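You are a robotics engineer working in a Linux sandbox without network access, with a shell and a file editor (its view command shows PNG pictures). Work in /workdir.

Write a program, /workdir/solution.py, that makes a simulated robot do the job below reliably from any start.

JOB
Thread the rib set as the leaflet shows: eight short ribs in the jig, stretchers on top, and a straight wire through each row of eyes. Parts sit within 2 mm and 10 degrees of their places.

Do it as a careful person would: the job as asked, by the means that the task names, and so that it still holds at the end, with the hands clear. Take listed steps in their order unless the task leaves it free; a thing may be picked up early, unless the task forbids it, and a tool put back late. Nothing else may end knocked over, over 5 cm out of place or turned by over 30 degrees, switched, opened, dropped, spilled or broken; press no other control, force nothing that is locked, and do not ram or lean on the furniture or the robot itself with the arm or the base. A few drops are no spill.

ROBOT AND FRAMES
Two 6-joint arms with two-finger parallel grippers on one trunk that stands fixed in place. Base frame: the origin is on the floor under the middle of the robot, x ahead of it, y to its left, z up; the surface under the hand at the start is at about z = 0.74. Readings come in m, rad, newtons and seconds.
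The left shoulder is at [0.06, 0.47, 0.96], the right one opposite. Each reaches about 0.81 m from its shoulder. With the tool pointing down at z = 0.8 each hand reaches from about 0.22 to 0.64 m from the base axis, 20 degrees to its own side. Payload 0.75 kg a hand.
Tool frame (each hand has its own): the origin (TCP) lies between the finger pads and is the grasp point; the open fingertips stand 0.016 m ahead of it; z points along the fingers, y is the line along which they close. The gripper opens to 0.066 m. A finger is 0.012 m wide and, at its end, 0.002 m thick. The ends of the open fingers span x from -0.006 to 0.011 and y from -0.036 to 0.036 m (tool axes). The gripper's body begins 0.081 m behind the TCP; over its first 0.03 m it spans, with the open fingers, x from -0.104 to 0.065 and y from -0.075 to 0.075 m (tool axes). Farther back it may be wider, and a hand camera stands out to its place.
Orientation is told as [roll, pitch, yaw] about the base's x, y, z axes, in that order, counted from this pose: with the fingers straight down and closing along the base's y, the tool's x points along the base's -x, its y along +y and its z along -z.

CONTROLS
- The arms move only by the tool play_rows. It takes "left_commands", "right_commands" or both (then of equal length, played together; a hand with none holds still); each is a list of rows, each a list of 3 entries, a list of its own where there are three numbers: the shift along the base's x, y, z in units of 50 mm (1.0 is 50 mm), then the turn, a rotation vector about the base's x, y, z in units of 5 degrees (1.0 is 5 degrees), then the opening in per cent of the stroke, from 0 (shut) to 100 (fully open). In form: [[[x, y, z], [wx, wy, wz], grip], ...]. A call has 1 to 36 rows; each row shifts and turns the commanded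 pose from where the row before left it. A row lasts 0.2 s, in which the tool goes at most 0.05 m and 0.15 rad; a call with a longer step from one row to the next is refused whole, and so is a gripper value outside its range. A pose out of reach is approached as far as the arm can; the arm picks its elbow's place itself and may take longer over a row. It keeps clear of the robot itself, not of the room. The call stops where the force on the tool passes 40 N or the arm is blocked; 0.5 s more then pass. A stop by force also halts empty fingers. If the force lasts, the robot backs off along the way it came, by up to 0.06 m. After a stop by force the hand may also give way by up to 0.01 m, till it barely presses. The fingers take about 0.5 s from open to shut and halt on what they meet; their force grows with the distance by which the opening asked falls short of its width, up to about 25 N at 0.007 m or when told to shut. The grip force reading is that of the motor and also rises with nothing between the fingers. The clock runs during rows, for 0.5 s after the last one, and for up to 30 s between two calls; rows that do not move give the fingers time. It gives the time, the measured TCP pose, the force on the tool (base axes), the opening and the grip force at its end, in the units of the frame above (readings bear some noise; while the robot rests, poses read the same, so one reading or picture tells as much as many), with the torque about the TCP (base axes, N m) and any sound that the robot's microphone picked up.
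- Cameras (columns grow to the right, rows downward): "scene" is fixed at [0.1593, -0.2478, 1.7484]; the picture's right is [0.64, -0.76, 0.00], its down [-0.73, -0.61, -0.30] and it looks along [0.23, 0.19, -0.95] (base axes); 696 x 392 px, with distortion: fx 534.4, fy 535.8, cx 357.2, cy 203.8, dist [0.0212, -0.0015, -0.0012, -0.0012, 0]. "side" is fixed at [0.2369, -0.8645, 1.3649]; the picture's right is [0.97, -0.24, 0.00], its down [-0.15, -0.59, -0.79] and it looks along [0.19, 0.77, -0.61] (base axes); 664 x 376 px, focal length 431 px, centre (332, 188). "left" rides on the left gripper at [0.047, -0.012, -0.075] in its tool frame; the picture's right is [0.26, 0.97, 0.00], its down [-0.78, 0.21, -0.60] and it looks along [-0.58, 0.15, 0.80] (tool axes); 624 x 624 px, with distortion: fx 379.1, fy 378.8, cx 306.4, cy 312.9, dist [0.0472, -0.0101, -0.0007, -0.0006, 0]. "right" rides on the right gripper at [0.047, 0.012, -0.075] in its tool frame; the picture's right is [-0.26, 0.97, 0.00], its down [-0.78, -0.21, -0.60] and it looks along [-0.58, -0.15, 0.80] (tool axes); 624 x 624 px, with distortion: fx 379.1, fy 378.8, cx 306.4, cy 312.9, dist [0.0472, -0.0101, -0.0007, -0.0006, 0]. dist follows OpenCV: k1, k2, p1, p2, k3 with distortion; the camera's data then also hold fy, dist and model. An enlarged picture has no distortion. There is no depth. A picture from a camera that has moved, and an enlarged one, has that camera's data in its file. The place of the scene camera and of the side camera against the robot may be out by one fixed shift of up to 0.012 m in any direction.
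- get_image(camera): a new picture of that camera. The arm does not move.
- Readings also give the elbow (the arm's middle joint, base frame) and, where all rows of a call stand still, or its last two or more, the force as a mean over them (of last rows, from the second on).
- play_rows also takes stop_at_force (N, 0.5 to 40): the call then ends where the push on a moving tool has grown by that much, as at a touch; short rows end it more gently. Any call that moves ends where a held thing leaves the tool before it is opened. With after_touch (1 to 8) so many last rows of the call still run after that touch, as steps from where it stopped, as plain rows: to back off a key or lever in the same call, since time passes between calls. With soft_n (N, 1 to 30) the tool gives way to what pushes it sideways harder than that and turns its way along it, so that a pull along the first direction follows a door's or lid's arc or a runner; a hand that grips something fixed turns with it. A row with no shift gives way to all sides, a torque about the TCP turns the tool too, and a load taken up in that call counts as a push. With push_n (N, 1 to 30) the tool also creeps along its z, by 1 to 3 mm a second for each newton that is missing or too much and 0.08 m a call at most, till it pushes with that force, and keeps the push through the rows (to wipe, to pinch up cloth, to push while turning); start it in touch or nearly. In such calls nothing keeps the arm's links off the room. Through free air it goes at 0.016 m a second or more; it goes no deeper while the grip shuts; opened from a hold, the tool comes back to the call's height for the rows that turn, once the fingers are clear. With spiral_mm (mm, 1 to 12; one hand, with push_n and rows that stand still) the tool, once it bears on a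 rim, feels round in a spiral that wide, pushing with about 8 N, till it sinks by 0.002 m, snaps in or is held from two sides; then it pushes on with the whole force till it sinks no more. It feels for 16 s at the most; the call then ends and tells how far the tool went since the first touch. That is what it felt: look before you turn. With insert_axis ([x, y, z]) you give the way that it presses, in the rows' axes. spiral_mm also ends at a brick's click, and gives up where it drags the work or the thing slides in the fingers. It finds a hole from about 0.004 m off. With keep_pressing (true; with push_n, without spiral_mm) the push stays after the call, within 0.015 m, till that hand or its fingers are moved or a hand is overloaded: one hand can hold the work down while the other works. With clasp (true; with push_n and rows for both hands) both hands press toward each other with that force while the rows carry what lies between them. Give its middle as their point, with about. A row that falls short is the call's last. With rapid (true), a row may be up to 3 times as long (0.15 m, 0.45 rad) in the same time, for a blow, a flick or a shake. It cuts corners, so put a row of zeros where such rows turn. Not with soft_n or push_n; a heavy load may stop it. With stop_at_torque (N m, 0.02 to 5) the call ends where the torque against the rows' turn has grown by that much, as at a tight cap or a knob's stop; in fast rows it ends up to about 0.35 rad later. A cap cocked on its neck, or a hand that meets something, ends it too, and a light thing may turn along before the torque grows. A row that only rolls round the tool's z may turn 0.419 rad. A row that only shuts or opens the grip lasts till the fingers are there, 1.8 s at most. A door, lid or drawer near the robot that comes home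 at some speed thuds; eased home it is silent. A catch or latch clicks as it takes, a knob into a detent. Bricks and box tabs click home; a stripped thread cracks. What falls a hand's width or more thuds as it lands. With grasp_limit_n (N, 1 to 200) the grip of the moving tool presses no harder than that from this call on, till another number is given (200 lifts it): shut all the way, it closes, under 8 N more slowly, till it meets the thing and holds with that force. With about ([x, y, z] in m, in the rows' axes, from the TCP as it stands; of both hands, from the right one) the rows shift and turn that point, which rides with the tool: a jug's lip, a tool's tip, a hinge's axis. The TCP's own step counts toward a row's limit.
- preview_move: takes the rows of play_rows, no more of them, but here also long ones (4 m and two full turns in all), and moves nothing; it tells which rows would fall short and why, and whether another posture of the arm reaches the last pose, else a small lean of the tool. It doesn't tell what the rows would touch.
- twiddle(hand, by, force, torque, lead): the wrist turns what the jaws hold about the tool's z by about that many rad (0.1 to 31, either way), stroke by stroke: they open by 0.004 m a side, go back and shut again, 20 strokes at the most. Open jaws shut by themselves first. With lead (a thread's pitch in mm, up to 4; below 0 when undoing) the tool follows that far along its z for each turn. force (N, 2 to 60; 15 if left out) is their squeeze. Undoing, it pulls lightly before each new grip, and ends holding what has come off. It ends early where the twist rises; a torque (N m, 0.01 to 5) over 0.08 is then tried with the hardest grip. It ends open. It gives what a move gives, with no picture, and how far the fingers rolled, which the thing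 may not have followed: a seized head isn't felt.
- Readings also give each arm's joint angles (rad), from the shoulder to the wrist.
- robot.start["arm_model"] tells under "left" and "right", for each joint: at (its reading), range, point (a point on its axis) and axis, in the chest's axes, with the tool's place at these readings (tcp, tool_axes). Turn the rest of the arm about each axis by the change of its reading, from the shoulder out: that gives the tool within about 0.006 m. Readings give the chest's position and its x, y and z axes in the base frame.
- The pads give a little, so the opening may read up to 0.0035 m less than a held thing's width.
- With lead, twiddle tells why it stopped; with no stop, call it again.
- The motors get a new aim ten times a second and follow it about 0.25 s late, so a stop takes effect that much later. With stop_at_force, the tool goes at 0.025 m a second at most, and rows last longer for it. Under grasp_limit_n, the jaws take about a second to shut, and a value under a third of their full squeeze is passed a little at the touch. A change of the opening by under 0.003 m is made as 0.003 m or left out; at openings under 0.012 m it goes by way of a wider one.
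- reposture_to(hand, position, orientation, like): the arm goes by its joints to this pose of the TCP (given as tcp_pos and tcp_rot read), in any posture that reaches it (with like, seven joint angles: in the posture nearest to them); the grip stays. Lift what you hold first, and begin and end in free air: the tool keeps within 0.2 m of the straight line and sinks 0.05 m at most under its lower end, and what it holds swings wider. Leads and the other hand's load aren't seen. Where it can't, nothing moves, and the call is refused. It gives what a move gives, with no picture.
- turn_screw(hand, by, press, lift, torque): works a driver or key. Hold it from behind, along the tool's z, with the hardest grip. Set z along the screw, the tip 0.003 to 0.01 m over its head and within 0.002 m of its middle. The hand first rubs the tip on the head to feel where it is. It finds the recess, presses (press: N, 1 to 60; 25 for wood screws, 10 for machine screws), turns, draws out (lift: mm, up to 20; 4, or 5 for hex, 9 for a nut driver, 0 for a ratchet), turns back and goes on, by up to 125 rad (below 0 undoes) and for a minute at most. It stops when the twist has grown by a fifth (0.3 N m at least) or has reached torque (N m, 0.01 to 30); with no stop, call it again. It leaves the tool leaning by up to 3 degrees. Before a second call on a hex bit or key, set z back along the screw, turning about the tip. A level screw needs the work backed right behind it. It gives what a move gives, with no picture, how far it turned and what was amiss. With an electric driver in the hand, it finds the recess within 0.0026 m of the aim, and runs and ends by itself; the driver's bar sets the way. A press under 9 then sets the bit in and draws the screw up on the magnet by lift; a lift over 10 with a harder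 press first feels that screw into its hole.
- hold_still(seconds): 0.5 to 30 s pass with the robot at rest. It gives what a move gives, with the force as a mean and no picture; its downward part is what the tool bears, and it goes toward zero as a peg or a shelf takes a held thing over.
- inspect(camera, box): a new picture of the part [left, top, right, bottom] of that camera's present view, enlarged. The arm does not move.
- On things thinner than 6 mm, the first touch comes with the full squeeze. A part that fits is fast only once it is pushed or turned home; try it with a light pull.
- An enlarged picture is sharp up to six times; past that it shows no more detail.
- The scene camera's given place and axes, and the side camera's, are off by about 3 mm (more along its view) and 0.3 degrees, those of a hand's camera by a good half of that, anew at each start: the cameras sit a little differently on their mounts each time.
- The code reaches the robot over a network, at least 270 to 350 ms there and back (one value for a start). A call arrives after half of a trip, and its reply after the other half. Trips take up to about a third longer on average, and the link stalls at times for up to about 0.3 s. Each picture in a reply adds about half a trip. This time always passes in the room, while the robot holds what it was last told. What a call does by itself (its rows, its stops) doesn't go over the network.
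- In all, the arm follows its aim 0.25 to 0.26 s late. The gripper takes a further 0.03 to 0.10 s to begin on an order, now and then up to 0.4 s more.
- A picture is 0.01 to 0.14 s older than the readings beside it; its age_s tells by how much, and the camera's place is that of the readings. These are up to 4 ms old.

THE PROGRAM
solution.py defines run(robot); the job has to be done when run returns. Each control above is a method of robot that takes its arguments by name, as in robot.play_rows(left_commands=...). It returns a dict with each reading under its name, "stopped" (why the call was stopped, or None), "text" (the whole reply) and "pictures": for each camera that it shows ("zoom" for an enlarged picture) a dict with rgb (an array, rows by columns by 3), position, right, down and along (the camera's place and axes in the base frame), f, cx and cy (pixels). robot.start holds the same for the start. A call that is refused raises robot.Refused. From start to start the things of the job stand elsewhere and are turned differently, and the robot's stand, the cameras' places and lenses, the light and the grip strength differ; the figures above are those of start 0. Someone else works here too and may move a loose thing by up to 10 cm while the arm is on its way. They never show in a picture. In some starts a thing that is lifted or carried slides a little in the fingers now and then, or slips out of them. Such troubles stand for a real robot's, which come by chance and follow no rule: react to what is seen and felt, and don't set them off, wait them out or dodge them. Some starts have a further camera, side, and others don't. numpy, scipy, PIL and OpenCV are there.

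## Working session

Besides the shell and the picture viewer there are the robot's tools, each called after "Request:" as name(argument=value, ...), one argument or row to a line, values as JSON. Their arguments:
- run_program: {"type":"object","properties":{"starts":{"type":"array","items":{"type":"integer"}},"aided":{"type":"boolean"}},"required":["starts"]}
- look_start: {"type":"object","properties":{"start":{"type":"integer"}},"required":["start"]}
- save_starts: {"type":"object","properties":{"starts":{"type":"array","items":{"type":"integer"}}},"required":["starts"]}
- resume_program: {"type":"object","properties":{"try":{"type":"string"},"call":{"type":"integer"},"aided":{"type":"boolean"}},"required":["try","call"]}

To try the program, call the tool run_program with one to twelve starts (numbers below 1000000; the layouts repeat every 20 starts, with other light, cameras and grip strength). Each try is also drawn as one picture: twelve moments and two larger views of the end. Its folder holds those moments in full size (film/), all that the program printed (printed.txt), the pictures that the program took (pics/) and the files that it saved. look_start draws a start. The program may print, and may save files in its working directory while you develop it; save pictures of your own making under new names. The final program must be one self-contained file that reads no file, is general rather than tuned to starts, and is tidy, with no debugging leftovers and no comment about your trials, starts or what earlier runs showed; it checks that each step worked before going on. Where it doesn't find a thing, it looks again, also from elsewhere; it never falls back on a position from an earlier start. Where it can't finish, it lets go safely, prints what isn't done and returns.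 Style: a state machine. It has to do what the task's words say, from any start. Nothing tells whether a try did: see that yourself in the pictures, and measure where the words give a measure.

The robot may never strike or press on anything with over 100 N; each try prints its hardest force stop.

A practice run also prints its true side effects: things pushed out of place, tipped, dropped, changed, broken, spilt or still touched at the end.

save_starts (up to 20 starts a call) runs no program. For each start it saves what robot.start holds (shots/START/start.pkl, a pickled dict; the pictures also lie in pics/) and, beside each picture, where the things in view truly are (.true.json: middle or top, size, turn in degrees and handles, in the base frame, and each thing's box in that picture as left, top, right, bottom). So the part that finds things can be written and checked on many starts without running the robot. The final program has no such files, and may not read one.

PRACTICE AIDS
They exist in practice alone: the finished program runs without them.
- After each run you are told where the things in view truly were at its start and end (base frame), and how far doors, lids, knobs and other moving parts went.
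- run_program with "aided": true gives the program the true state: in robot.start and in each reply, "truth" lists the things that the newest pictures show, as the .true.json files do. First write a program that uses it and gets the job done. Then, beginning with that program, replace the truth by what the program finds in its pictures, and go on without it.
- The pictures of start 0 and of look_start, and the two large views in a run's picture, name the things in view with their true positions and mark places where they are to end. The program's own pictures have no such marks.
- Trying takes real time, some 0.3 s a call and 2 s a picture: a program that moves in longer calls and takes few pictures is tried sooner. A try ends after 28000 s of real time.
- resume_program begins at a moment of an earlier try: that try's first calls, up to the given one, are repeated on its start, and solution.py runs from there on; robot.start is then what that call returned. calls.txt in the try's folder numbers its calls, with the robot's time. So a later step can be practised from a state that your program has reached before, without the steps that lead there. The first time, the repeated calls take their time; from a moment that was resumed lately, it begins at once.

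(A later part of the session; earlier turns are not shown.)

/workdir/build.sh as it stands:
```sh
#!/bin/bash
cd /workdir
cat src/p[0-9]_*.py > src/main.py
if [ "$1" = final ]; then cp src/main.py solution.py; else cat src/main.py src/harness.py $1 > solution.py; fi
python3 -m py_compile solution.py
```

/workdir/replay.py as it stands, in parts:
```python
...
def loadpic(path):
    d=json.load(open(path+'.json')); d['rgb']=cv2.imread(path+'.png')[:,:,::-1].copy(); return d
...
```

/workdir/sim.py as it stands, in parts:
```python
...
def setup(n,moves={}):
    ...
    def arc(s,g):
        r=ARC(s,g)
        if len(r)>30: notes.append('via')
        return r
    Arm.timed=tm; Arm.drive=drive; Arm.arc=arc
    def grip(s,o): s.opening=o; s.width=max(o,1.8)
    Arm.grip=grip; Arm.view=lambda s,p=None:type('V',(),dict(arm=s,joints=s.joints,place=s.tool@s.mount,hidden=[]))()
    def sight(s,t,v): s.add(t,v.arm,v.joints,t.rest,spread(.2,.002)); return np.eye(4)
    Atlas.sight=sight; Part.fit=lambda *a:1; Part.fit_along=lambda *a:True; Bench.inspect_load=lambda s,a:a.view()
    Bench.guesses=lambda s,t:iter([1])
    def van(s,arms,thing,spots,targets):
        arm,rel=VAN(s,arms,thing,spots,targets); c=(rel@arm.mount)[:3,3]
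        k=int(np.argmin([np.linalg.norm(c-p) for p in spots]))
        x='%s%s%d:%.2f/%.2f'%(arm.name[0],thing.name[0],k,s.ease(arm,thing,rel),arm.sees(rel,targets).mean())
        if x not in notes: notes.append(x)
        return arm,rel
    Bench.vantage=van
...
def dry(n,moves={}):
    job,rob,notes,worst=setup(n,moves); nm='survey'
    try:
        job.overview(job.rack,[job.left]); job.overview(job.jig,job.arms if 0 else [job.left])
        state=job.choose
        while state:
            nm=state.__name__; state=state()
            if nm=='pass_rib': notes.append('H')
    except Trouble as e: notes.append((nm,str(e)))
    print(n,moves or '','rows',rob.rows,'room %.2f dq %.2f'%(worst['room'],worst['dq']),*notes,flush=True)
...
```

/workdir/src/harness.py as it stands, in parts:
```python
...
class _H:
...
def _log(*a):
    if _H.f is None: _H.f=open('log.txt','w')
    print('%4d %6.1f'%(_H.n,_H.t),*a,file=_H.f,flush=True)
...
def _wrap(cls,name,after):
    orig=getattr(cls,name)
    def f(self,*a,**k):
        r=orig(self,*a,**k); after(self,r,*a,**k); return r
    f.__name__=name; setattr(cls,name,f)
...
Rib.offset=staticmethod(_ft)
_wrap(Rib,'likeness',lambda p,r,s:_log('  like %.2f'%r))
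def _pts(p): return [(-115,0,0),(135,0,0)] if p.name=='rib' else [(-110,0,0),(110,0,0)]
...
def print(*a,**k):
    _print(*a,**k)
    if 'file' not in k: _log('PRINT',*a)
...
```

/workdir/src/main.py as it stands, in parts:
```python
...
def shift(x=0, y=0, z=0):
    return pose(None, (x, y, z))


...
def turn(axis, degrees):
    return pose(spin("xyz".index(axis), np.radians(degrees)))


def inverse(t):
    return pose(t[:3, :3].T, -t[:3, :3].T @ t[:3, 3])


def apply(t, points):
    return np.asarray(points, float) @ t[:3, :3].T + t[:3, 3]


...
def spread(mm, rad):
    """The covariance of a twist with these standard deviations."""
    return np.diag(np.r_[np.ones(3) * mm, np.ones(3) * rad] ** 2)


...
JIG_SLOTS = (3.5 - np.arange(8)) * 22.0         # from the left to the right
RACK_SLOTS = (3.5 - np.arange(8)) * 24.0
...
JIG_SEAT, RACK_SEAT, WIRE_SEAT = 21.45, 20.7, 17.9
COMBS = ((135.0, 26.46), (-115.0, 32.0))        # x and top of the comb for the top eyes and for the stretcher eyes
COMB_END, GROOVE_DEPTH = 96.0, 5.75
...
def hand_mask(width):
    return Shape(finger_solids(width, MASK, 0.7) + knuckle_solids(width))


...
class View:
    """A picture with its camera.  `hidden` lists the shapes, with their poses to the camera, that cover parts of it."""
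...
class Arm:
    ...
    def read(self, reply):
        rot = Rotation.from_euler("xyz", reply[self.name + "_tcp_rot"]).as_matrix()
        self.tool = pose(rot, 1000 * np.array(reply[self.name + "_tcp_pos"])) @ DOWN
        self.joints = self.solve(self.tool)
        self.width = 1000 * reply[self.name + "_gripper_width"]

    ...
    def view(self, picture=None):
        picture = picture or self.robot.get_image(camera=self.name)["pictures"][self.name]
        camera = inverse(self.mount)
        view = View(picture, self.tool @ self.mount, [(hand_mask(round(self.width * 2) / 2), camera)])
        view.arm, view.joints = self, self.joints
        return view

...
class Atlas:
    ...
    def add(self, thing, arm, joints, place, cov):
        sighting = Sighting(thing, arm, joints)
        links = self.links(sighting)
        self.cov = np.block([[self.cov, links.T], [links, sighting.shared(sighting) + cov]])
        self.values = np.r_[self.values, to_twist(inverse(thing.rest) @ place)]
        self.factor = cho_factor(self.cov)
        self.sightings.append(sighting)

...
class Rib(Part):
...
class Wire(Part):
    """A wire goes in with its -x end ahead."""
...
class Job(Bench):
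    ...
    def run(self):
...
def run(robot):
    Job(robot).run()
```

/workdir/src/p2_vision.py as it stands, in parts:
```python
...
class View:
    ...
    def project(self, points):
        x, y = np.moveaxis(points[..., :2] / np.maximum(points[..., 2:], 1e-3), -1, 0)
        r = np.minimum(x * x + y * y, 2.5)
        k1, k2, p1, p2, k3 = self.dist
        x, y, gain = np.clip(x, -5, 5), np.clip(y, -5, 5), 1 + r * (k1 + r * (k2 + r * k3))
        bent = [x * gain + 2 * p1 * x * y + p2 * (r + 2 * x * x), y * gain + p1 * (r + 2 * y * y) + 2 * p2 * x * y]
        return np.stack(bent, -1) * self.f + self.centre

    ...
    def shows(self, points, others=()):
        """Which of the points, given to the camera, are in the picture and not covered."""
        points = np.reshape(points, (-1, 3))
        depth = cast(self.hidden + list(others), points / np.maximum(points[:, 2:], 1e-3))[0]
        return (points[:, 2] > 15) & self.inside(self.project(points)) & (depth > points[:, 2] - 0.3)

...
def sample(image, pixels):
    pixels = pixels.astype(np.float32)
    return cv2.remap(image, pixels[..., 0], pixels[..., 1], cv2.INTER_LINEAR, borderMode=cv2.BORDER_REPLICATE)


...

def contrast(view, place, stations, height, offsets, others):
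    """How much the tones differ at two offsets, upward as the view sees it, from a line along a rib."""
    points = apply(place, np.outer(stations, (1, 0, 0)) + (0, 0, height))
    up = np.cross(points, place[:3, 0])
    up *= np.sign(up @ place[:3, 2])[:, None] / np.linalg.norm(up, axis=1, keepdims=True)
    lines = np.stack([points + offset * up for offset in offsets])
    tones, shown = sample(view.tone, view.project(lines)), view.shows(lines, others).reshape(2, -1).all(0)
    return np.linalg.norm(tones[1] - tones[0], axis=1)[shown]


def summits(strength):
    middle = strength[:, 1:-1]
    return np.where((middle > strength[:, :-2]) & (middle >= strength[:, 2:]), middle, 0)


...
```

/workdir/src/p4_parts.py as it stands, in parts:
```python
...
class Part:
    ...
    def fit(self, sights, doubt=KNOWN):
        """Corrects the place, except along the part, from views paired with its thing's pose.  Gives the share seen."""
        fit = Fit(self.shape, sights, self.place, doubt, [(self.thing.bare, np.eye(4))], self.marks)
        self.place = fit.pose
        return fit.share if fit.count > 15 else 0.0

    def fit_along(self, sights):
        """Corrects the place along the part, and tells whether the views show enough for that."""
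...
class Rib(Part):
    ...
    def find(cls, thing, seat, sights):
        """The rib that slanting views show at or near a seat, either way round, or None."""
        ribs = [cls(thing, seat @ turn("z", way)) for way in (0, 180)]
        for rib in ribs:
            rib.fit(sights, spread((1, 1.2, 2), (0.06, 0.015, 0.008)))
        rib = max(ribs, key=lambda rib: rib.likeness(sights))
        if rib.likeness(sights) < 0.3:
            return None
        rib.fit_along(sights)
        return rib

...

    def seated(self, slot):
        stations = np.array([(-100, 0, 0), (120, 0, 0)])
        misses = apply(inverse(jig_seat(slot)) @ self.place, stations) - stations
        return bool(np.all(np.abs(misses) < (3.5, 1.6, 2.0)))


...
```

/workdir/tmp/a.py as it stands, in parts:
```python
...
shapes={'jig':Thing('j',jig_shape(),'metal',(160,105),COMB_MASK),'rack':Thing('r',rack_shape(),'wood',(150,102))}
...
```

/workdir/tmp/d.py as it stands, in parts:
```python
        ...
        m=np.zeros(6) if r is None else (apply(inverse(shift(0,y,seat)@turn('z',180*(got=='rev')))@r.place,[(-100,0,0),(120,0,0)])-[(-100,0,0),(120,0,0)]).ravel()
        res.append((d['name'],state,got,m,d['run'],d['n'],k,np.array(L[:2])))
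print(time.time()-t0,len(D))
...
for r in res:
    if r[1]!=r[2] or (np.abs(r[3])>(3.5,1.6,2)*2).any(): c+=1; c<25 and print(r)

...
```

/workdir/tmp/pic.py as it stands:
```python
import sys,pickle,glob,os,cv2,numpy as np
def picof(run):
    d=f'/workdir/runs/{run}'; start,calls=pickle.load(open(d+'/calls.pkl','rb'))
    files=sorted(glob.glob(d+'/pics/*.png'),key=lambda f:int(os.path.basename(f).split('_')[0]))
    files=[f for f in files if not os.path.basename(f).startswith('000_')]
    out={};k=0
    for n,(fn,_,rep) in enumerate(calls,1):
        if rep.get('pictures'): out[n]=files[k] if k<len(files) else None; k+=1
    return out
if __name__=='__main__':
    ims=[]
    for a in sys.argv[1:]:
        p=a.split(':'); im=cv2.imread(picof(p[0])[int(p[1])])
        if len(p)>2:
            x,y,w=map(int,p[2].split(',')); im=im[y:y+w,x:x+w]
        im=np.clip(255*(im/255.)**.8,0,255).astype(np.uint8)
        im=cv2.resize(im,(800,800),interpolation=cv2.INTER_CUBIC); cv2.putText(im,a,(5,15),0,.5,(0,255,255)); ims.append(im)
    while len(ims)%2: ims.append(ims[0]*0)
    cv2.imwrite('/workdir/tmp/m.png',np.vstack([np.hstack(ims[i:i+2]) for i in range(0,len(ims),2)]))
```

```bash
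cd /workdir && python3 - <<'EOF'
p='src/p2_vision.py'; s=open(p).read()
a=s.index('def contrast('); b=s.index('def summits(')
s=s[:a]+'''def dark_band(view, place, stations, others):
    """How much darker than both its sides a band along a rib is, and how wide it is."""
    points, offsets = apply(place, np.outer(stations, (1, 0, 0))), np.arange(-5, 9.1, 0.5)
    up = np.cross(points, place[:3, 0])
    up *= np.sign(up @ place[:3, 2])[:, None] / np.linalg.norm(up, axis=1, keepdims=True)
    grid = points + offsets[:, None, None] * up
    shown = view.shows(grid, others).reshape(len(offsets), -1).all(0)
    if shown.sum() < 5:
        return np.nan, np.nan
    light = np.median(sample(view.tone, view.project(grid)).mean(2)[:, shown], axis=1)
    ground = min(light[:6].max(), light[-6:].max())
    depth = max(ground - light.min(), 1e-3)
    return depth, 0.5 * np.clip(2 * (ground - light) / depth - 0.5, 0, 1).sum()


'''+s[b:]
open(p,'w').write(s)
p='src/p4_parts.py'; s=open(p).read()
a=s.index('        ribs = [cls(thing, seat'); b=s.index('    def seated(')
s=s[:a]+'''        for way in (0, 180):
            rib = cls(thing, seat @ turn("z", way))
            rib.fit(sights, spread((1, 1.2, 2), (0.06, 0.015, 0.008)))
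            (dark, wide), (far_dark, far_wide) = rib.bands(sights)
            if min(dark, far_dark) > 0.15 and wide > far_wide:      # the stretcher makes the near half the wider
                rib.fit_along(sights)
                return rib
        return None

    def bands(self, sights):
        """The darkness and width of the near and the far half, as a mean over the views that show both."""
        bands = [[dark_band(view, frame @ self.place, half * np.arange(10, 108, 3), [(self.thing.cover, frame)])
                  for half in (-1, 1)] for view, frame in sights]
        return np.mean([both for both in bands if np.isfinite(both).all()] or [np.zeros((2, 2))], axis=0)

'''+s[b:]
open(p,'w').write(s)
p='src/harness.py'; s=open(p).read()
s=s.replace('''_wrap(Rib,'likeness',lambda p,r,s:_log('  like %.2f'%r))''','''_wrap(Rib,'bands',lambda p,r,s:_log('  bands',r.ravel()))''')
open(p,'w').write(s)
s=open('tmp/d.py').read()
s=s.replace("likeness","bands").replace("np.array(L[:2])","np.array([L[-1][:,0].min(),L[-1][0,1]-L[-1][1,1],L[0][0,1]-L[0][1,1]])")
open('tmp/d.py','w').write(s)
EOF
./build.sh && python3 - < tmp/d.py
```

```text
55.40231108665466 138
Counter({('jig', 'fwd', 'fwd'): 423, ('jig', 'none', 'none'): 392, ('rack', 'fwd', 'fwd'): 122, ('rack', 'none', 'none'): 116, ('rack', 'rev', 'rev'): 25, ('jig', 'up', 'fwd'): 12, ('jig', 'rev', 'rev'): 11, ('jig', 'none', 'fwd'): 2, ('rack', 'fwd', 'none'): 1})
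rack 147 [ 0.   -0.11 -0.45 -0.   -0.06 -0.23] [0.   0.27 0.55 0.   0.22 0.49] [0.   0.87 1.35 0.   0.6  1.65]
jig 434 [ 0.08 -0.17 -0.42  0.08 -0.14 -0.04] [1.44 0.2  0.41 1.45 0.27 0.68] [15.19  0.68  3.04 15.54  2.66  8.98]
('rack', 'fwd', 'none', array([0., 0., 0., 0., 0., 0.]), '011_start13', 3, 7, array([0., 0., 0.]))
('jig', 'up', 'fwd', array([ 0.01, -1.35,  4.54, -0.01, -0.57,  1.14]), '011_start13', 168, 7, array([0.43, 3.21, 3.21], dtype=float32))
('jig', 'up', 'fwd', array([ 0.01, -1.34,  4.53, -0.02, -0.59,  1.08]), '011_start13', 172, 7, array([0.43, 3.28, 3.28], dtype=float32))
('jig', 'up', 'fwd', array([ 0.05,  0.45,  0.85, -0.06,  3.84,  7.21]), '011_start15', 176, 7, array([0.56, 1.68, 1.68], dtype=float32))
('jig', 'up', 'fwd', array([ 0.01, -0.17,  0.34, -0.01, -0.72,  2.77]), '011_start15', 181, 7, array([0.44, 1.19, 1.19], dtype=float32))
('jig', 'up', 'fwd', array([ 0.01, -0.16,  0.31, -0.01, -0.72,  2.68]), '011_start15', 191, 7, array([0.44, 1.27, 1.27], dtype=float32))
('jig', 'up', 'fwd', array([ 0.01, -0.16,  0.31, -0.01, -0.72,  2.71]), '011_start15', 201, 7, array([0.45, 1.32, 1.32], dtype=float32))
('jig', 'up', 'fwd', array([ 0.01, -0.18,  0.36, -0.01, -0.73,  2.79]), '011_start15', 221, 7, array([0.44, 1.21, 1.21], dtype=float32))
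('jig', 'up', 'fwd', array([ 0.01, -0.21,  0.4 , -0.01, -0.75,  2.77]), '011_start15', 231, 7, array([0.46, 1.24, 1.24], dtype=float32))
('jig', 'up', 'fwd', array([ 0.01, -0.2 ,  0.4 , -0.01, -0.75,  2.75]), '011_start15', 241, 7, array([0.45, 1.21, 1.21], dtype=float32))
('jig', 'up', 'fwd', array([ 0.01, -0.2 ,  0.39, -0.01, -0.74,  2.79]), '011_start15', 251, 7, array([0.45, 1.16, 1.16], dtype=float32))
('jig', 'up', 'fwd', array([ 0.01, -0.16,  0.36, -0.01, -0.71,  2.75]), '011_start15', 261, 7, array([0.43, 1.16, 1.16], dtype=float32))
('jig', 'up', 'fwd', array([ 0.01, -0.21,  0.35, -0.01, -0.79,  2.61]), '011_start15', 271, 7, array([0.44, 1.34, 1.34], dtype=float32))
('jig', 'none', 'fwd', array([-16.05,   1.35,   0.92, -16.19,  -4.49,  -4.29]), '011_start15', 293, 7, array([0.53, 1.3 , 1.3 ], dtype=float32))
('jig', 'none', 'fwd', array([  0.18,  -0.52,   2.66,  -0.21,   2.38, -10.14]), '011_start15', 298, 7, array([0.5 , 1.01, 1.01], dtype=float32))
('jig', 'fwd', 'fwd', array([-15.19,  -0.68,   3.04, -15.54,   2.63,  -8.97]), '011_start16', 116, 5, array([0.67, 2.47, 2.47], dtype=float32))
('jig', 'fwd', 'fwd', array([-14.94,  -0.66,   3.01, -15.29,   2.66,  -8.98]), '011_start16', 120, 5, array([0.65, 2.54, 2.54], dtype=float32))
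('jig', 'rev', 'rev', array([ 6.62,  0.25, -0.39,  6.62,  0.23, -0.52]), '011_start22', 67, 2, array([ 0.68,  3.33, -3.37], dtype=float32))
('jig', 'rev', 'rev', array([ 6.87,  0.25, -0.4 ,  6.87,  0.23, -0.48]), '011_start22', 71, 2, array([ 0.68,  3.31, -3.39], dtype=float32))
('jig', 'rev', 'rev', array([ 6.62,  0.24, -0.41,  6.62,  0.22, -0.46]), '011_start22', 75, 2, array([ 0.68,  3.33, -3.41], dtype=float32))
('jig', 'rev', 'rev', array([ 7.12,  0.23, -0.38,  7.12,  0.23, -0.47]), '011_start22', 79, 2, array([ 0.68,  3.34, -3.42], dtype=float32))
('jig', 'rev', 'rev', array([ 6.37,  0.26, -0.41,  6.37,  0.24, -0.5 ]), '011_start22', 83, 2, array([ 0.68,  3.32, -3.34], dtype=float32))
('jig', 'rev', 'rev', array([ 6.37,  0.27, -0.44,  6.37,  0.23, -0.52]), '011_start22', 87, 2, array([ 0.68,  3.38, -3.41], dtype=float32))
('jig', 'rev', 'rev', array([ 6.62,  0.25, -0.43,  6.62,  0.25, -0.52]), '011_start22', 91, 2, array([ 0.68,  3.38, -3.4 ], dtype=float32))
rack none 116 [ 0.    0.    0.01  0.06  0.07 -5.49 -3.62  0.37  5.8   6.97 -7.11 -5.61 -0.58  3.37  5.46]
rack fwd 123 [0.   0.31 0.48 0.65 0.69 0.   0.09 2.   3.08 3.2  0.   0.09 2.   3.08 3.2 ]
rack rev 25 [ 0.39  0.39  0.47  0.62  0.63  2.11  2.19  2.84  3.6   3.61 -3.65 -3.64 -2.79 -2.22 -2.12]
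jig none 394 [ 0.    0.    0.    0.04  0.53 -6.84 -3.47 -0.17  4.9   6.38 -6.38 -5.14  0.29  3.61  4.74]
jig fwd 423 [0.36 0.39 0.7  0.83 0.87 0.57 0.7  1.99 2.99 3.31 0.57 0.7  1.99 2.99 3.31]
jig rev 11 [ 0.67  0.67  0.68  0.7   0.7   3.25  3.26  3.33  3.4   3.4  -3.42 -3.42 -3.39 -3.34 -3.34]
jig up 12 [0.43 0.43 0.44 0.53 0.56 1.16 1.16 1.25 3.26 3.28 1.16 1.16 1.25 3.26 3.28]
```

```bash
cd /workdir && cat > tmp/e.py <<'EOF'
exec(open('tmp/a.py').read().split('def contrast')[0])
seen=set()
for d in D:
    if (d['run'],d['name']) in seen and d['name']=='rack': continue
    seen.add((d['run'],d['name']))
    if d['name']!='rack': continue
    v=View(loadpic(d['path']),d['tool']@d['mount'],[(hand_mask(round(d['width']*2)/2),inverse(d['mount']))])
    th=shapes[d['name']]; slots,seat=(JIG_SLOTS,JIG_SEAT) if d['name']=='jig' else (RACK_SLOTS,RACK_SEAT)
    row=[]
    for k,y in enumerate(slots):
        r=Rib(th,shift(0,y,seat)); S=[(v,d['frame'])]; b=r.bands(S)
        pl=d['frame']@r.place; slant=np.degrees(np.arctan2(*np.abs(inverse(pl)[1:3,3])))
        row.append('%2.0f:%.1f/%.1f'%(slant,b[0,1],b[1,1]))
    print(d['run'],d['n'],*row)
EOF
python3 - < tmp/e.py; python3 tmp/pic.py 011_start12:3 011_start22:69
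```

```text
011_start12 3 25:2.2/2.2 30:2.3/2.1 35:1.6/5.2 39:3.4/2.6 43:4.0/2.9 47:2.1/5.5 50:5.0/2.8 52:5.0/2.5
011_start13 3 52:5.9/2.9 49:5.3/3.1 46:2.6/5.4 42:6.1/3.0 38:5.8/2.9 34:2.5/5.1 29:4.6/2.9 23:0.0/0.0
011_start14 3 24:2.2/2.1 29:2.4/1.9 34:1.5/5.2 39:3.3/2.4 42:3.8/2.7 46:2.1/5.4 49:4.8/2.7 52:4.7/2.3
011_start15 3 52:6.0/2.9 49:4.8/2.9 46:2.8/5.1 42:5.8/2.9 38:5.8/2.9 34:2.8/5.0 29:4.8/3.0 24:4.3/3.0
011_start17 3 24:2.2/2.0 29:2.2/1.8 34:1.5/4.9 39:3.2/2.3 43:3.7/2.7 46:2.1/5.5 49:5.0/2.7 52:4.8/2.3
011_start18 3 53:5.4/2.8 50:4.9/2.9 47:2.5/5.8 44:5.4/3.0 40:5.9/2.9 36:2.4/5.8 31:5.2/3.0 26:4.8/3.3
011_start16 3 53:5.3/3.0 51:4.8/3.2 48:2.7/5.3 44:5.0/2.9 41:5.8/3.0 36:2.8/5.4 32:4.9/3.0 26:4.6/3.1
011_start19 3 51:5.8/3.0 48:4.5/2.9 45:2.6/5.6 41:6.0/3.1 37:5.7/3.0 33:2.9/5.2 28:4.9/3.1 22:4.5/3.2
011_start20 3 24:2.0/2.2 30:2.2/2.1 34:1.5/5.2 39:3.2/2.4 43:3.9/2.9 46:2.1/5.5 49:5.2/2.8 52:5.0/2.4
011_start21 3 51:6.0/3.0 48:5.0/3.0 45:2.8/5.6 42:6.0/3.0 38:5.9/3.0 33:2.8/5.2 28:4.9/3.1 23:4.1/3.0
011_start22 3 52:5.8/2.9 49:5.2/2.9 46:2.9/5.1 42:6.1/3.0 38:5.8/2.9 34:2.9/5.2 29:4.8/3.1 24:4.4/3.2
011_start23 3 51:5.6/2.9 49:5.1/2.9 45:2.6/5.9 42:5.9/3.0 38:6.0/3.1 34:2.7/5.3 29:5.0/3.3 23:4.7/3.5
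```

View /workdir/tmp/m.png

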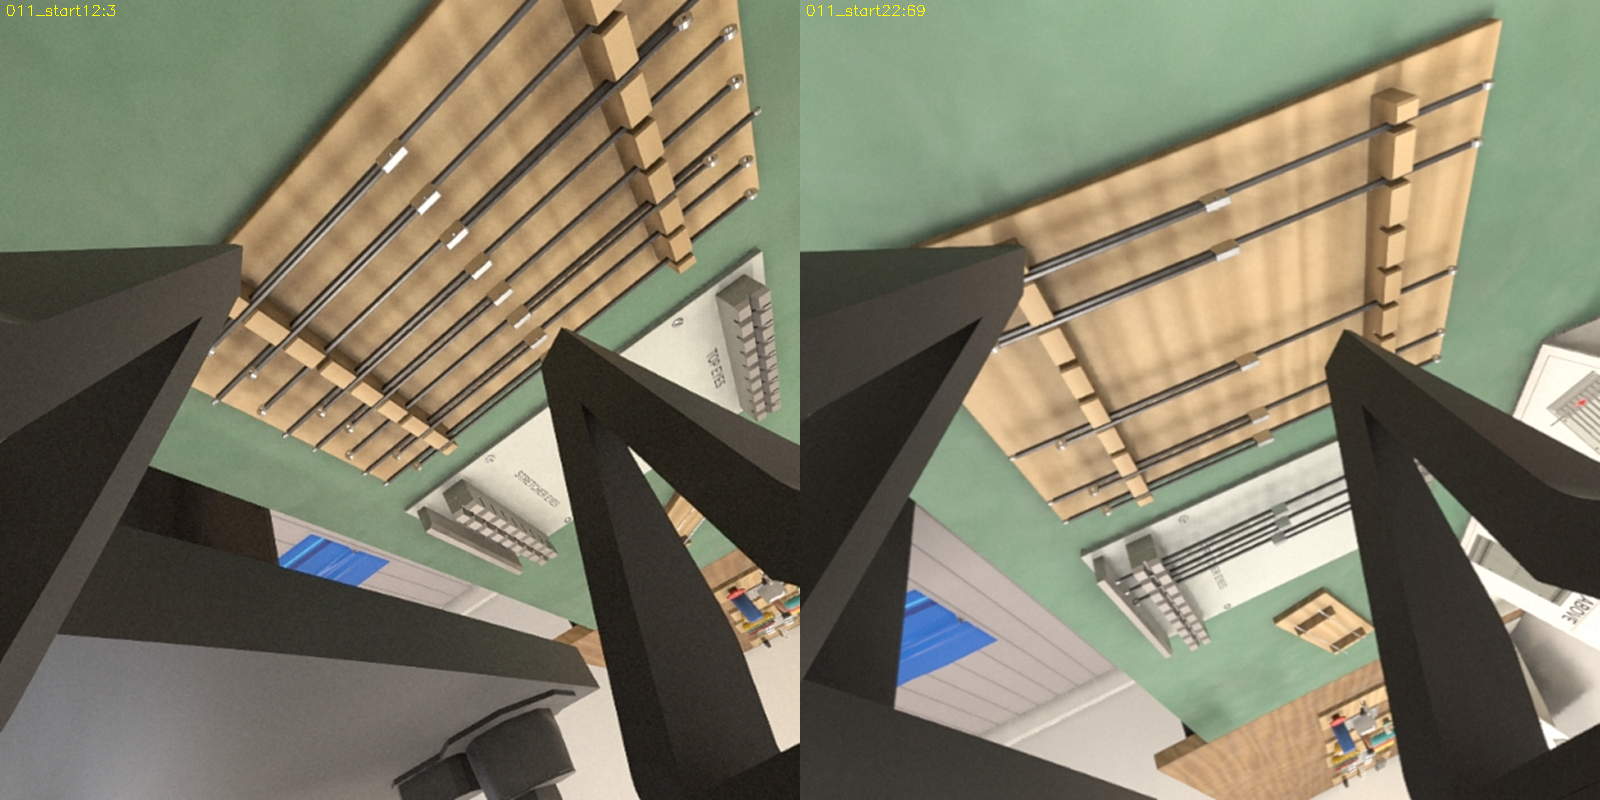

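```bash
cd /workdir && python3 - <<'EOF'
p='src/p2_vision.py'; s=open(p).read()
s=s.replace('''    light = np.median(sample(view.tone, view.project(grid)).mean(2)[:, shown], axis=1)
''','''    tones = np.median(sample(view.tone, view.project(grid))[:, shown], axis=1)
    light = tones @ (1.6, 0.4, -1)          # a grey gleam on the rod counts as dark against wood
''')
s=s.replace("np.clip(2 * (ground - light) / depth - 0.5, 0, 1).sum()","np.clip(4 * (ground - light) / depth - 1.2, 0, 1).sum()")
open(p,'w').write(s)
s=open('tmp/d.py').read()
s=s.replace("c<25 and","c<0 and")
open('tmp/d.py','w').write(s)
EOF
./build.sh && python3 - < tmp/e.py;python3 - < tmp/d.py
```

```text
011_start12 3 25:4.0/3.3 30:4.7/3.3 35:2.5/6.2 39:6.1/3.3 43:6.6/3.8 47:3.6/7.0 50:7.1/3.4 52:5.7/2.6
011_start13 3 52:6.3/2.9 49:7.0/3.6 46:3.5/7.0 42:6.9/3.4 38:6.5/3.4 34:3.4/5.8 29:5.6/3.4 23:0.0/0.0
011_start14 3 24:4.0/3.2 29:4.6/3.2 34:2.4/6.1 39:5.7/3.4 42:6.2/3.5 46:3.1/6.9 49:6.9/3.4 52:5.3/2.3
011_start15 3 52:6.2/2.9 49:6.3/3.5 46:3.6/7.2 42:6.9/3.4 38:6.4/3.3 34:3.5/5.6 29:5.6/3.4 24:5.3/3.4
011_start17 3 24:3.9/3.2 29:4.5/3.2 34:2.1/5.9 39:5.7/3.2 43:6.0/3.6 46:3.1/6.9 49:6.9/3.4 52:4.9/2.5
011_start18 3 53:5.5/2.8 50:6.7/3.5 47:3.5/7.4 44:7.0/3.4 40:6.7/3.6 36:3.5/6.2 31:6.0/3.6 26:5.7/3.6
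011_start16 3 53:5.5/2.7 51:6.7/3.6 48:3.5/7.4 44:7.0/3.5 41:6.6/3.5 36:3.5/6.0 32:5.8/3.4 26:5.5/3.4
011_start19 3 51:6.3/3.0 48:6.9/3.4 45:3.5/7.0 41:6.9/3.5 37:6.4/3.3 33:3.6/5.9 28:5.6/3.5 22:5.3/3.4
011_start20 3 24:4.0/3.2 30:4.7/3.2 34:2.4/6.0 39:5.9/3.2 43:6.3/3.6 46:3.4/7.0 49:7.1/3.5 52:5.2/2.4
011_start21 3 51:6.3/2.7 48:6.8/3.6 45:3.5/7.0 42:6.8/3.5 38:6.5/3.5 33:3.5/5.7 28:5.6/3.4 23:5.2/3.3
011_start22 3 52:6.6/2.9 49:7.1/3.5 46:3.6/7.0 42:6.9/3.5 38:6.5/3.6 34:3.5/5.9 29:5.7/3.5 24:5.3/3.5
011_start23 3 51:6.1/3.1 49:7.0/3.5 45:3.5/7.1 42:7.0/3.5 38:6.6/3.5 34:3.6/6.0 29:5.8/3.6 23:5.4/3.7
55.08862829208374 138
Counter({('jig', 'fwd', 'fwd'): 423, ('jig', 'none', 'none'): 392, ('rack', 'fwd', 'fwd'): 122, ('rack', 'none', 'none'): 116, ('rack', 'rev', 'rev'): 25, ('jig', 'up', 'fwd'): 12, ('jig', 'rev', 'rev'): 11, ('jig', 'none', 'fwd'): 2, ('rack', 'fwd', 'none'): 1})
rack 147 [ 0.   -0.11 -0.45 -0.   -0.06 -0.23] [0.   0.27 0.55 0.   0.22 0.49] [0.   0.87 1.35 0.   0.6  1.65]
jig 434 [ 0.08 -0.17 -0.42  0.08 -0.14 -0.04] [1.44 0.2  0.41 1.45 0.27 0.68] [15.19  0.68  3.04 15.54  2.66  8.98]
rack none 116 [ 0.    0.    0.01  0.05  0.05 -6.86 -5.57  0.61  7.09  9.2  -8.35 -7.36 -0.4   5.47  9.21]
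rack fwd 123 [0.   0.22 0.76 0.84 0.85 0.   0.68 3.12 3.64 3.73 0.   0.68 3.12 3.64 3.73]
rack rev 25 [ 0.66  0.67  0.71  0.8   0.81  2.1   2.13  3.54  3.76  3.78 -3.83 -3.8  -3.54 -2.22 -2.22]
jig none 394 [ 0.    0.    0.    0.03  0.56 -6.4  -4.93 -0.1   5.72  7.42 -7.91 -5.68 -0.01  4.91  6.25]
jig fwd 423 [0.29 0.32 0.7  0.84 0.89 0.73 0.85 2.35 3.5  3.64 0.73 0.85 2.35 3.5  3.64]
jig rev 11 [ 0.68  0.68  0.69  0.7   0.7   3.09  3.11  3.21  3.34  3.35 -3.28 -3.28 -3.21 -3.16 -3.15]
jig up 12 [0.37 0.37 0.39 0.53 0.56 1.39 1.41 1.65 3.49 3.56 1.39 1.41 1.65 3.49 3.56]
```

```bash
cd /workdir && cat > tmp/exp1.py <<'EOF'

class Exp(Job):
    MOST_SETBACKS=20
    VAR={'A':[(6,4,0),(8,3,2),(11,7,-2),(13,3,0)],'B':[(6,2,-2),(10,8,2),(13,3,0)],'C':[(9,5,0),(14,2,0)]}
    def __init__(s,r):
        super().__init__(r); s.cyc=[0,0]; s.err=0; s.rng=np.random.default_rng(int(abs(r.start['left_tcp_pos'][0])*1e4)); s.order=list(s.rng.permutation(list('ABC')))
        mv=s.right.move
        def move(*g,**k):
            mv(*g,**k)
            if s.inserted and s.right.load:
                W=[w for w in _H.calls[-1][2].get('truth') or [] if w['name']=='straight wire']
                if W:
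                    w=min(W,key=lambda w:np.linalg.norm(np.array(w['centre'])*1e3-s.right.tool[:3,3]))
                    _log('  TIP %.1f top %.1f'%tuple(np.array(w['foot_top_z'])*1e3-740-(COMBS[s.row][1]-GROOVE_DEPTH)),w['yaw'])
        s.right.move=move
    def feeding(s,depth,rise=3.0,dip=0.0,aside=0.0):
        return super().feeding(depth,rise,dip,aside+(s.err if 0<depth<31 else 0))
    def feed_wire(s):
        c=s.cyc[s.row]; s.cyc[s.row]+=1; v=s.order[c] if c<3 else 'A'
        s.err=float(s.rng.choice([-1.5,1.5])) if c<3 else 0; Wire.ENTRY=s.VAR[v]
        _log('EXP',v,s.err,'row',s.row,'roll',s.roll)
        r=super().feed_wire()
        return r if c>=3 else s.withdraw_wire
def _main(robot): Exp(robot).run()
EOF
sed -i 's/Part.fit=lambda \*a:1;/Part.fit=lambda *a:1; Wire.find=classmethod(lambda c,t,s,v:c(t,s));/' sim.py
./build.sh tmp/exp1.py && python3 sim.py 0 1 2 3 4 5 6 8 10 11 2>&1 | cut -c1-420
```

```text
Traceback (most recent call last):
  File "/workdir/sim.py", line 61, in <module>
    for n in map(int,sys.argv[1:]): dry(n)
                                    ~~~^^^
  File "/workdir/sim.py", line 56, in dry
    nm=state.__name__; state=state()
                             ~~~~~^^
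  File "/workdir/src/main.py", line 1393, in check_rib
    rib, = self.ribs_in(self.jig, [jig_seat(self.slot)], [self.route[0][0]])
           ~~~~~~~~~~~~^^^^^^^^^^^^^^^^^^^^^^^^^^^^^^^^^^^^^^^^^^^^^^^^^^^^^
  File "/workdir/src/main.py", line 1154, in ribs_in
    return [Rib.find(thing, seat, sights) for seat in seats]
            ~~~~~~~~^^^^^^^^^^^^^^^^^^^^^
  File "/workdir/src/main.py", line 973, in find
    (dark, wide), (far_dark, far_wide) = rib.bands(sights)
                                         ~~~~~~~~~^^^^^^^^
  File "/workdir/src/main.py", line 981, in bands
    bands = [[dark_band(view, frame @ self.place, half * np.arange(10, 108, 3), [(self.thing.cover, frame)])
              ~~~~~~~~~^^^^^^^^^^^^^^^^^^^^^^^^^^^^^^^^^^^^^^^^^^^^^^^^^^^^^^^^^^^^^^^^^^^^^^^^^^^^^^^^^^^^^
  File "/workdir/src/main.py", line 404, in dark_band
    shown = view.shows(grid, others).reshape(len(offsets), -1).all(0)
            ^^^^^^^^^^
AttributeError: 'V' object has no attribute 'shows'
```

```bash
cd /workdir && sed -i 's/Wire.find=classmethod/Rib.find=Wire.find=classmethod/' sim.py && sed -i 's/s.add(t,v.arm,v.joints,t.rest,spread(.2,.002)); return np.eye(4)/s.add(t,v.arm,v.joints,t.rest,spread(.2,.002)); return inverse(v.place)@t.rest/' sim.py && sed -i 's/job.overview(job.rack,\[job.left\]); job.overview(job.jig,job.arms if 0 else \[job.left\])/job.overviews(job.jig,job.arms); job.overviews(job.rack,[job.left])/' sim.py && python3 sim.py 0 1 2 3 4 5 6 8 10 11 2>&1 | cut -c1-520
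```

```text
0  rows 2758 room 0.17 dq 0.23 lj0:0.40/0.84 rj0:0.40/0.84 lr0:0.40/0.84 rr0:0.40/0.84 H rj1:0.40/0.84 H H rw1:0.40/1.00 rw0:0.40/1.00 rj0:0.40/1.00 lj0:0.29/1.00 lj3:0.29/1.00 lj0:0.37/1.00 rw1:0.38/1.00 rj1:0.40/1.00 lj1:0.40/1.00 lj0:0.40/1.00 lj0:0.39/1.00
1  rows 2473 room 0.22 dq 0.22 lj0:0.40/0.84 rj0:0.40/0.84 lr3:0.40/0.84 lr0:0.22/0.84 H rj1:0.40/0.84 rw1:0.40/1.00 rw0:0.40/1.00 rj1:0.40/1.00 lj0:0.40/1.00 lj0:0.30/1.00 rj0:0.40/1.00 rw1:0.39/1.00 lj0:0.33/1.00
2  rows 2369 room 0.07 dq 0.20 lj0:0.40/0.84 rj0:0.40/0.84 lr3:0.23/0.84 lr0:0.10/0.84 rw1:0.40/1.00 rw0:0.10/0.72 rj0:0.26/0.88 rj4:0.29/1.00 lj0:0.39/1.00 lj3:0.40/1.00 lj0:0.40/1.00 rj0:0.40/1.00 rj5:0.33/1.00 rw3:0.40/1.00 rj1:0.40/1.00 rj0:0.28/1.00
3  rows 2451 room 0.14 dq 0.16 lj0:0.40/0.84 rj0:0.40/0.84 lr1:0.38/0.84 lr1:0.40/0.76 rw1:0.40/1.00 rw0:0.40/1.00 rj1:0.28/1.00 rj1:0.40/1.00 lj0:0.40/1.00 rj0:0.40/1.00 rw1:0.35/1.00
4  rows 2687 room 0.27 dq 0.22 lj0:0.40/0.84 rj0:0.40/0.84 lr0:0.40/0.84 rr0:0.28/0.84 H rj1:0.40/0.84 H H rw1:0.40/1.00 rw0:0.40/1.00 rj0:0.40/1.00 lj0:0.36/1.00 lj1:0.27/1.00 lj0:0.40/1.00 lj0:0.35/1.00 rw1:0.36/1.00 rj1:0.40/1.00 lj1:0.40/1.00 lj0:0.39/1.00
5  rows 2319 room 0.11 dq 0.19 lj0:0.40/0.84 rj0:0.40/0.84 lr3:0.38/0.84 lr0:0.11/0.84 rw1:0.40/1.00 rw0:0.38/1.00 rj0:0.40/0.88 rj1:0.40/1.00 lj0:0.40/1.00 lj0:0.31/1.00 rj0:0.40/1.00 rj3:0.36/1.00 rj0:0.39/1.00
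6  rows 2785 room 0.26 dq 0.21 lj0:0.40/0.84 rj0:0.40/0.84 lr0:0.40/0.84 rr0:0.40/0.84 H rj1:0.40/0.84 H H H H rw1:0.40/1.00 rw0:0.40/1.00 rj0:0.40/1.00 rj0:0.38/1.00 lj0:0.30/1.00 lj5:0.29/1.00 rj0:0.33/1.00 rw1:0.36/1.00 rj1:0.31/1.00 lj0:0.39/1.00 lj0:0.40/1.00
8  rows 2355 room 0.22 dq 0.18 lj0:0.40/0.84 rj0:0.40/0.84 lr3:0.40/0.84 lr1:0.40/0.76 rw1:0.40/1.00 rw0:0.35/0.88 rj0:0.40/0.88 rj0:0.26/1.00 lj0:0.40/1.00 lj5:0.40/1.00 rj0:0.33/1.00 rj1:0.26/1.00 rw3:0.40/1.00 rj0:0.40/1.00 rj1:0.40/1.00 lj0:0.39/1.00
10  rows 2501 room 0.12 dq 0.21 lj0:0.40/0.84 rj0:0.40/0.84 lr3:0.26/0.84 lr0:0.22/0.84 H rj1:0.40/0.84 rw1:0.40/1.00 rw0:0.40/1.00 rj1:0.40/1.00 rj1:0.30/1.00 lj0:0.40/1.00 lj0:0.26/1.00 lj0:0.34/1.00 rj0:0.40/1.00 lj0:0.39/1.00 rj0:0.39/1.00
11  rows 2705 room 0.26 dq 0.19 lj0:0.40/0.84 rj0:0.40/0.84 lr0:0.38/0.84 rr1:0.30/0.72 H rj1:0.40/0.84 H H H rw1:0.40/1.00 rw0:0.40/1.00 rj1:0.40/1.00 lj0:0.26/1.00 lj3:0.39/1.00 lj0:0.40/1.00 rj0:0.40/1.00 rj1:0.32/1.00 rw1:0.37/1.00 lj0:0.39/1.00 lj0:0.36/1.00
```

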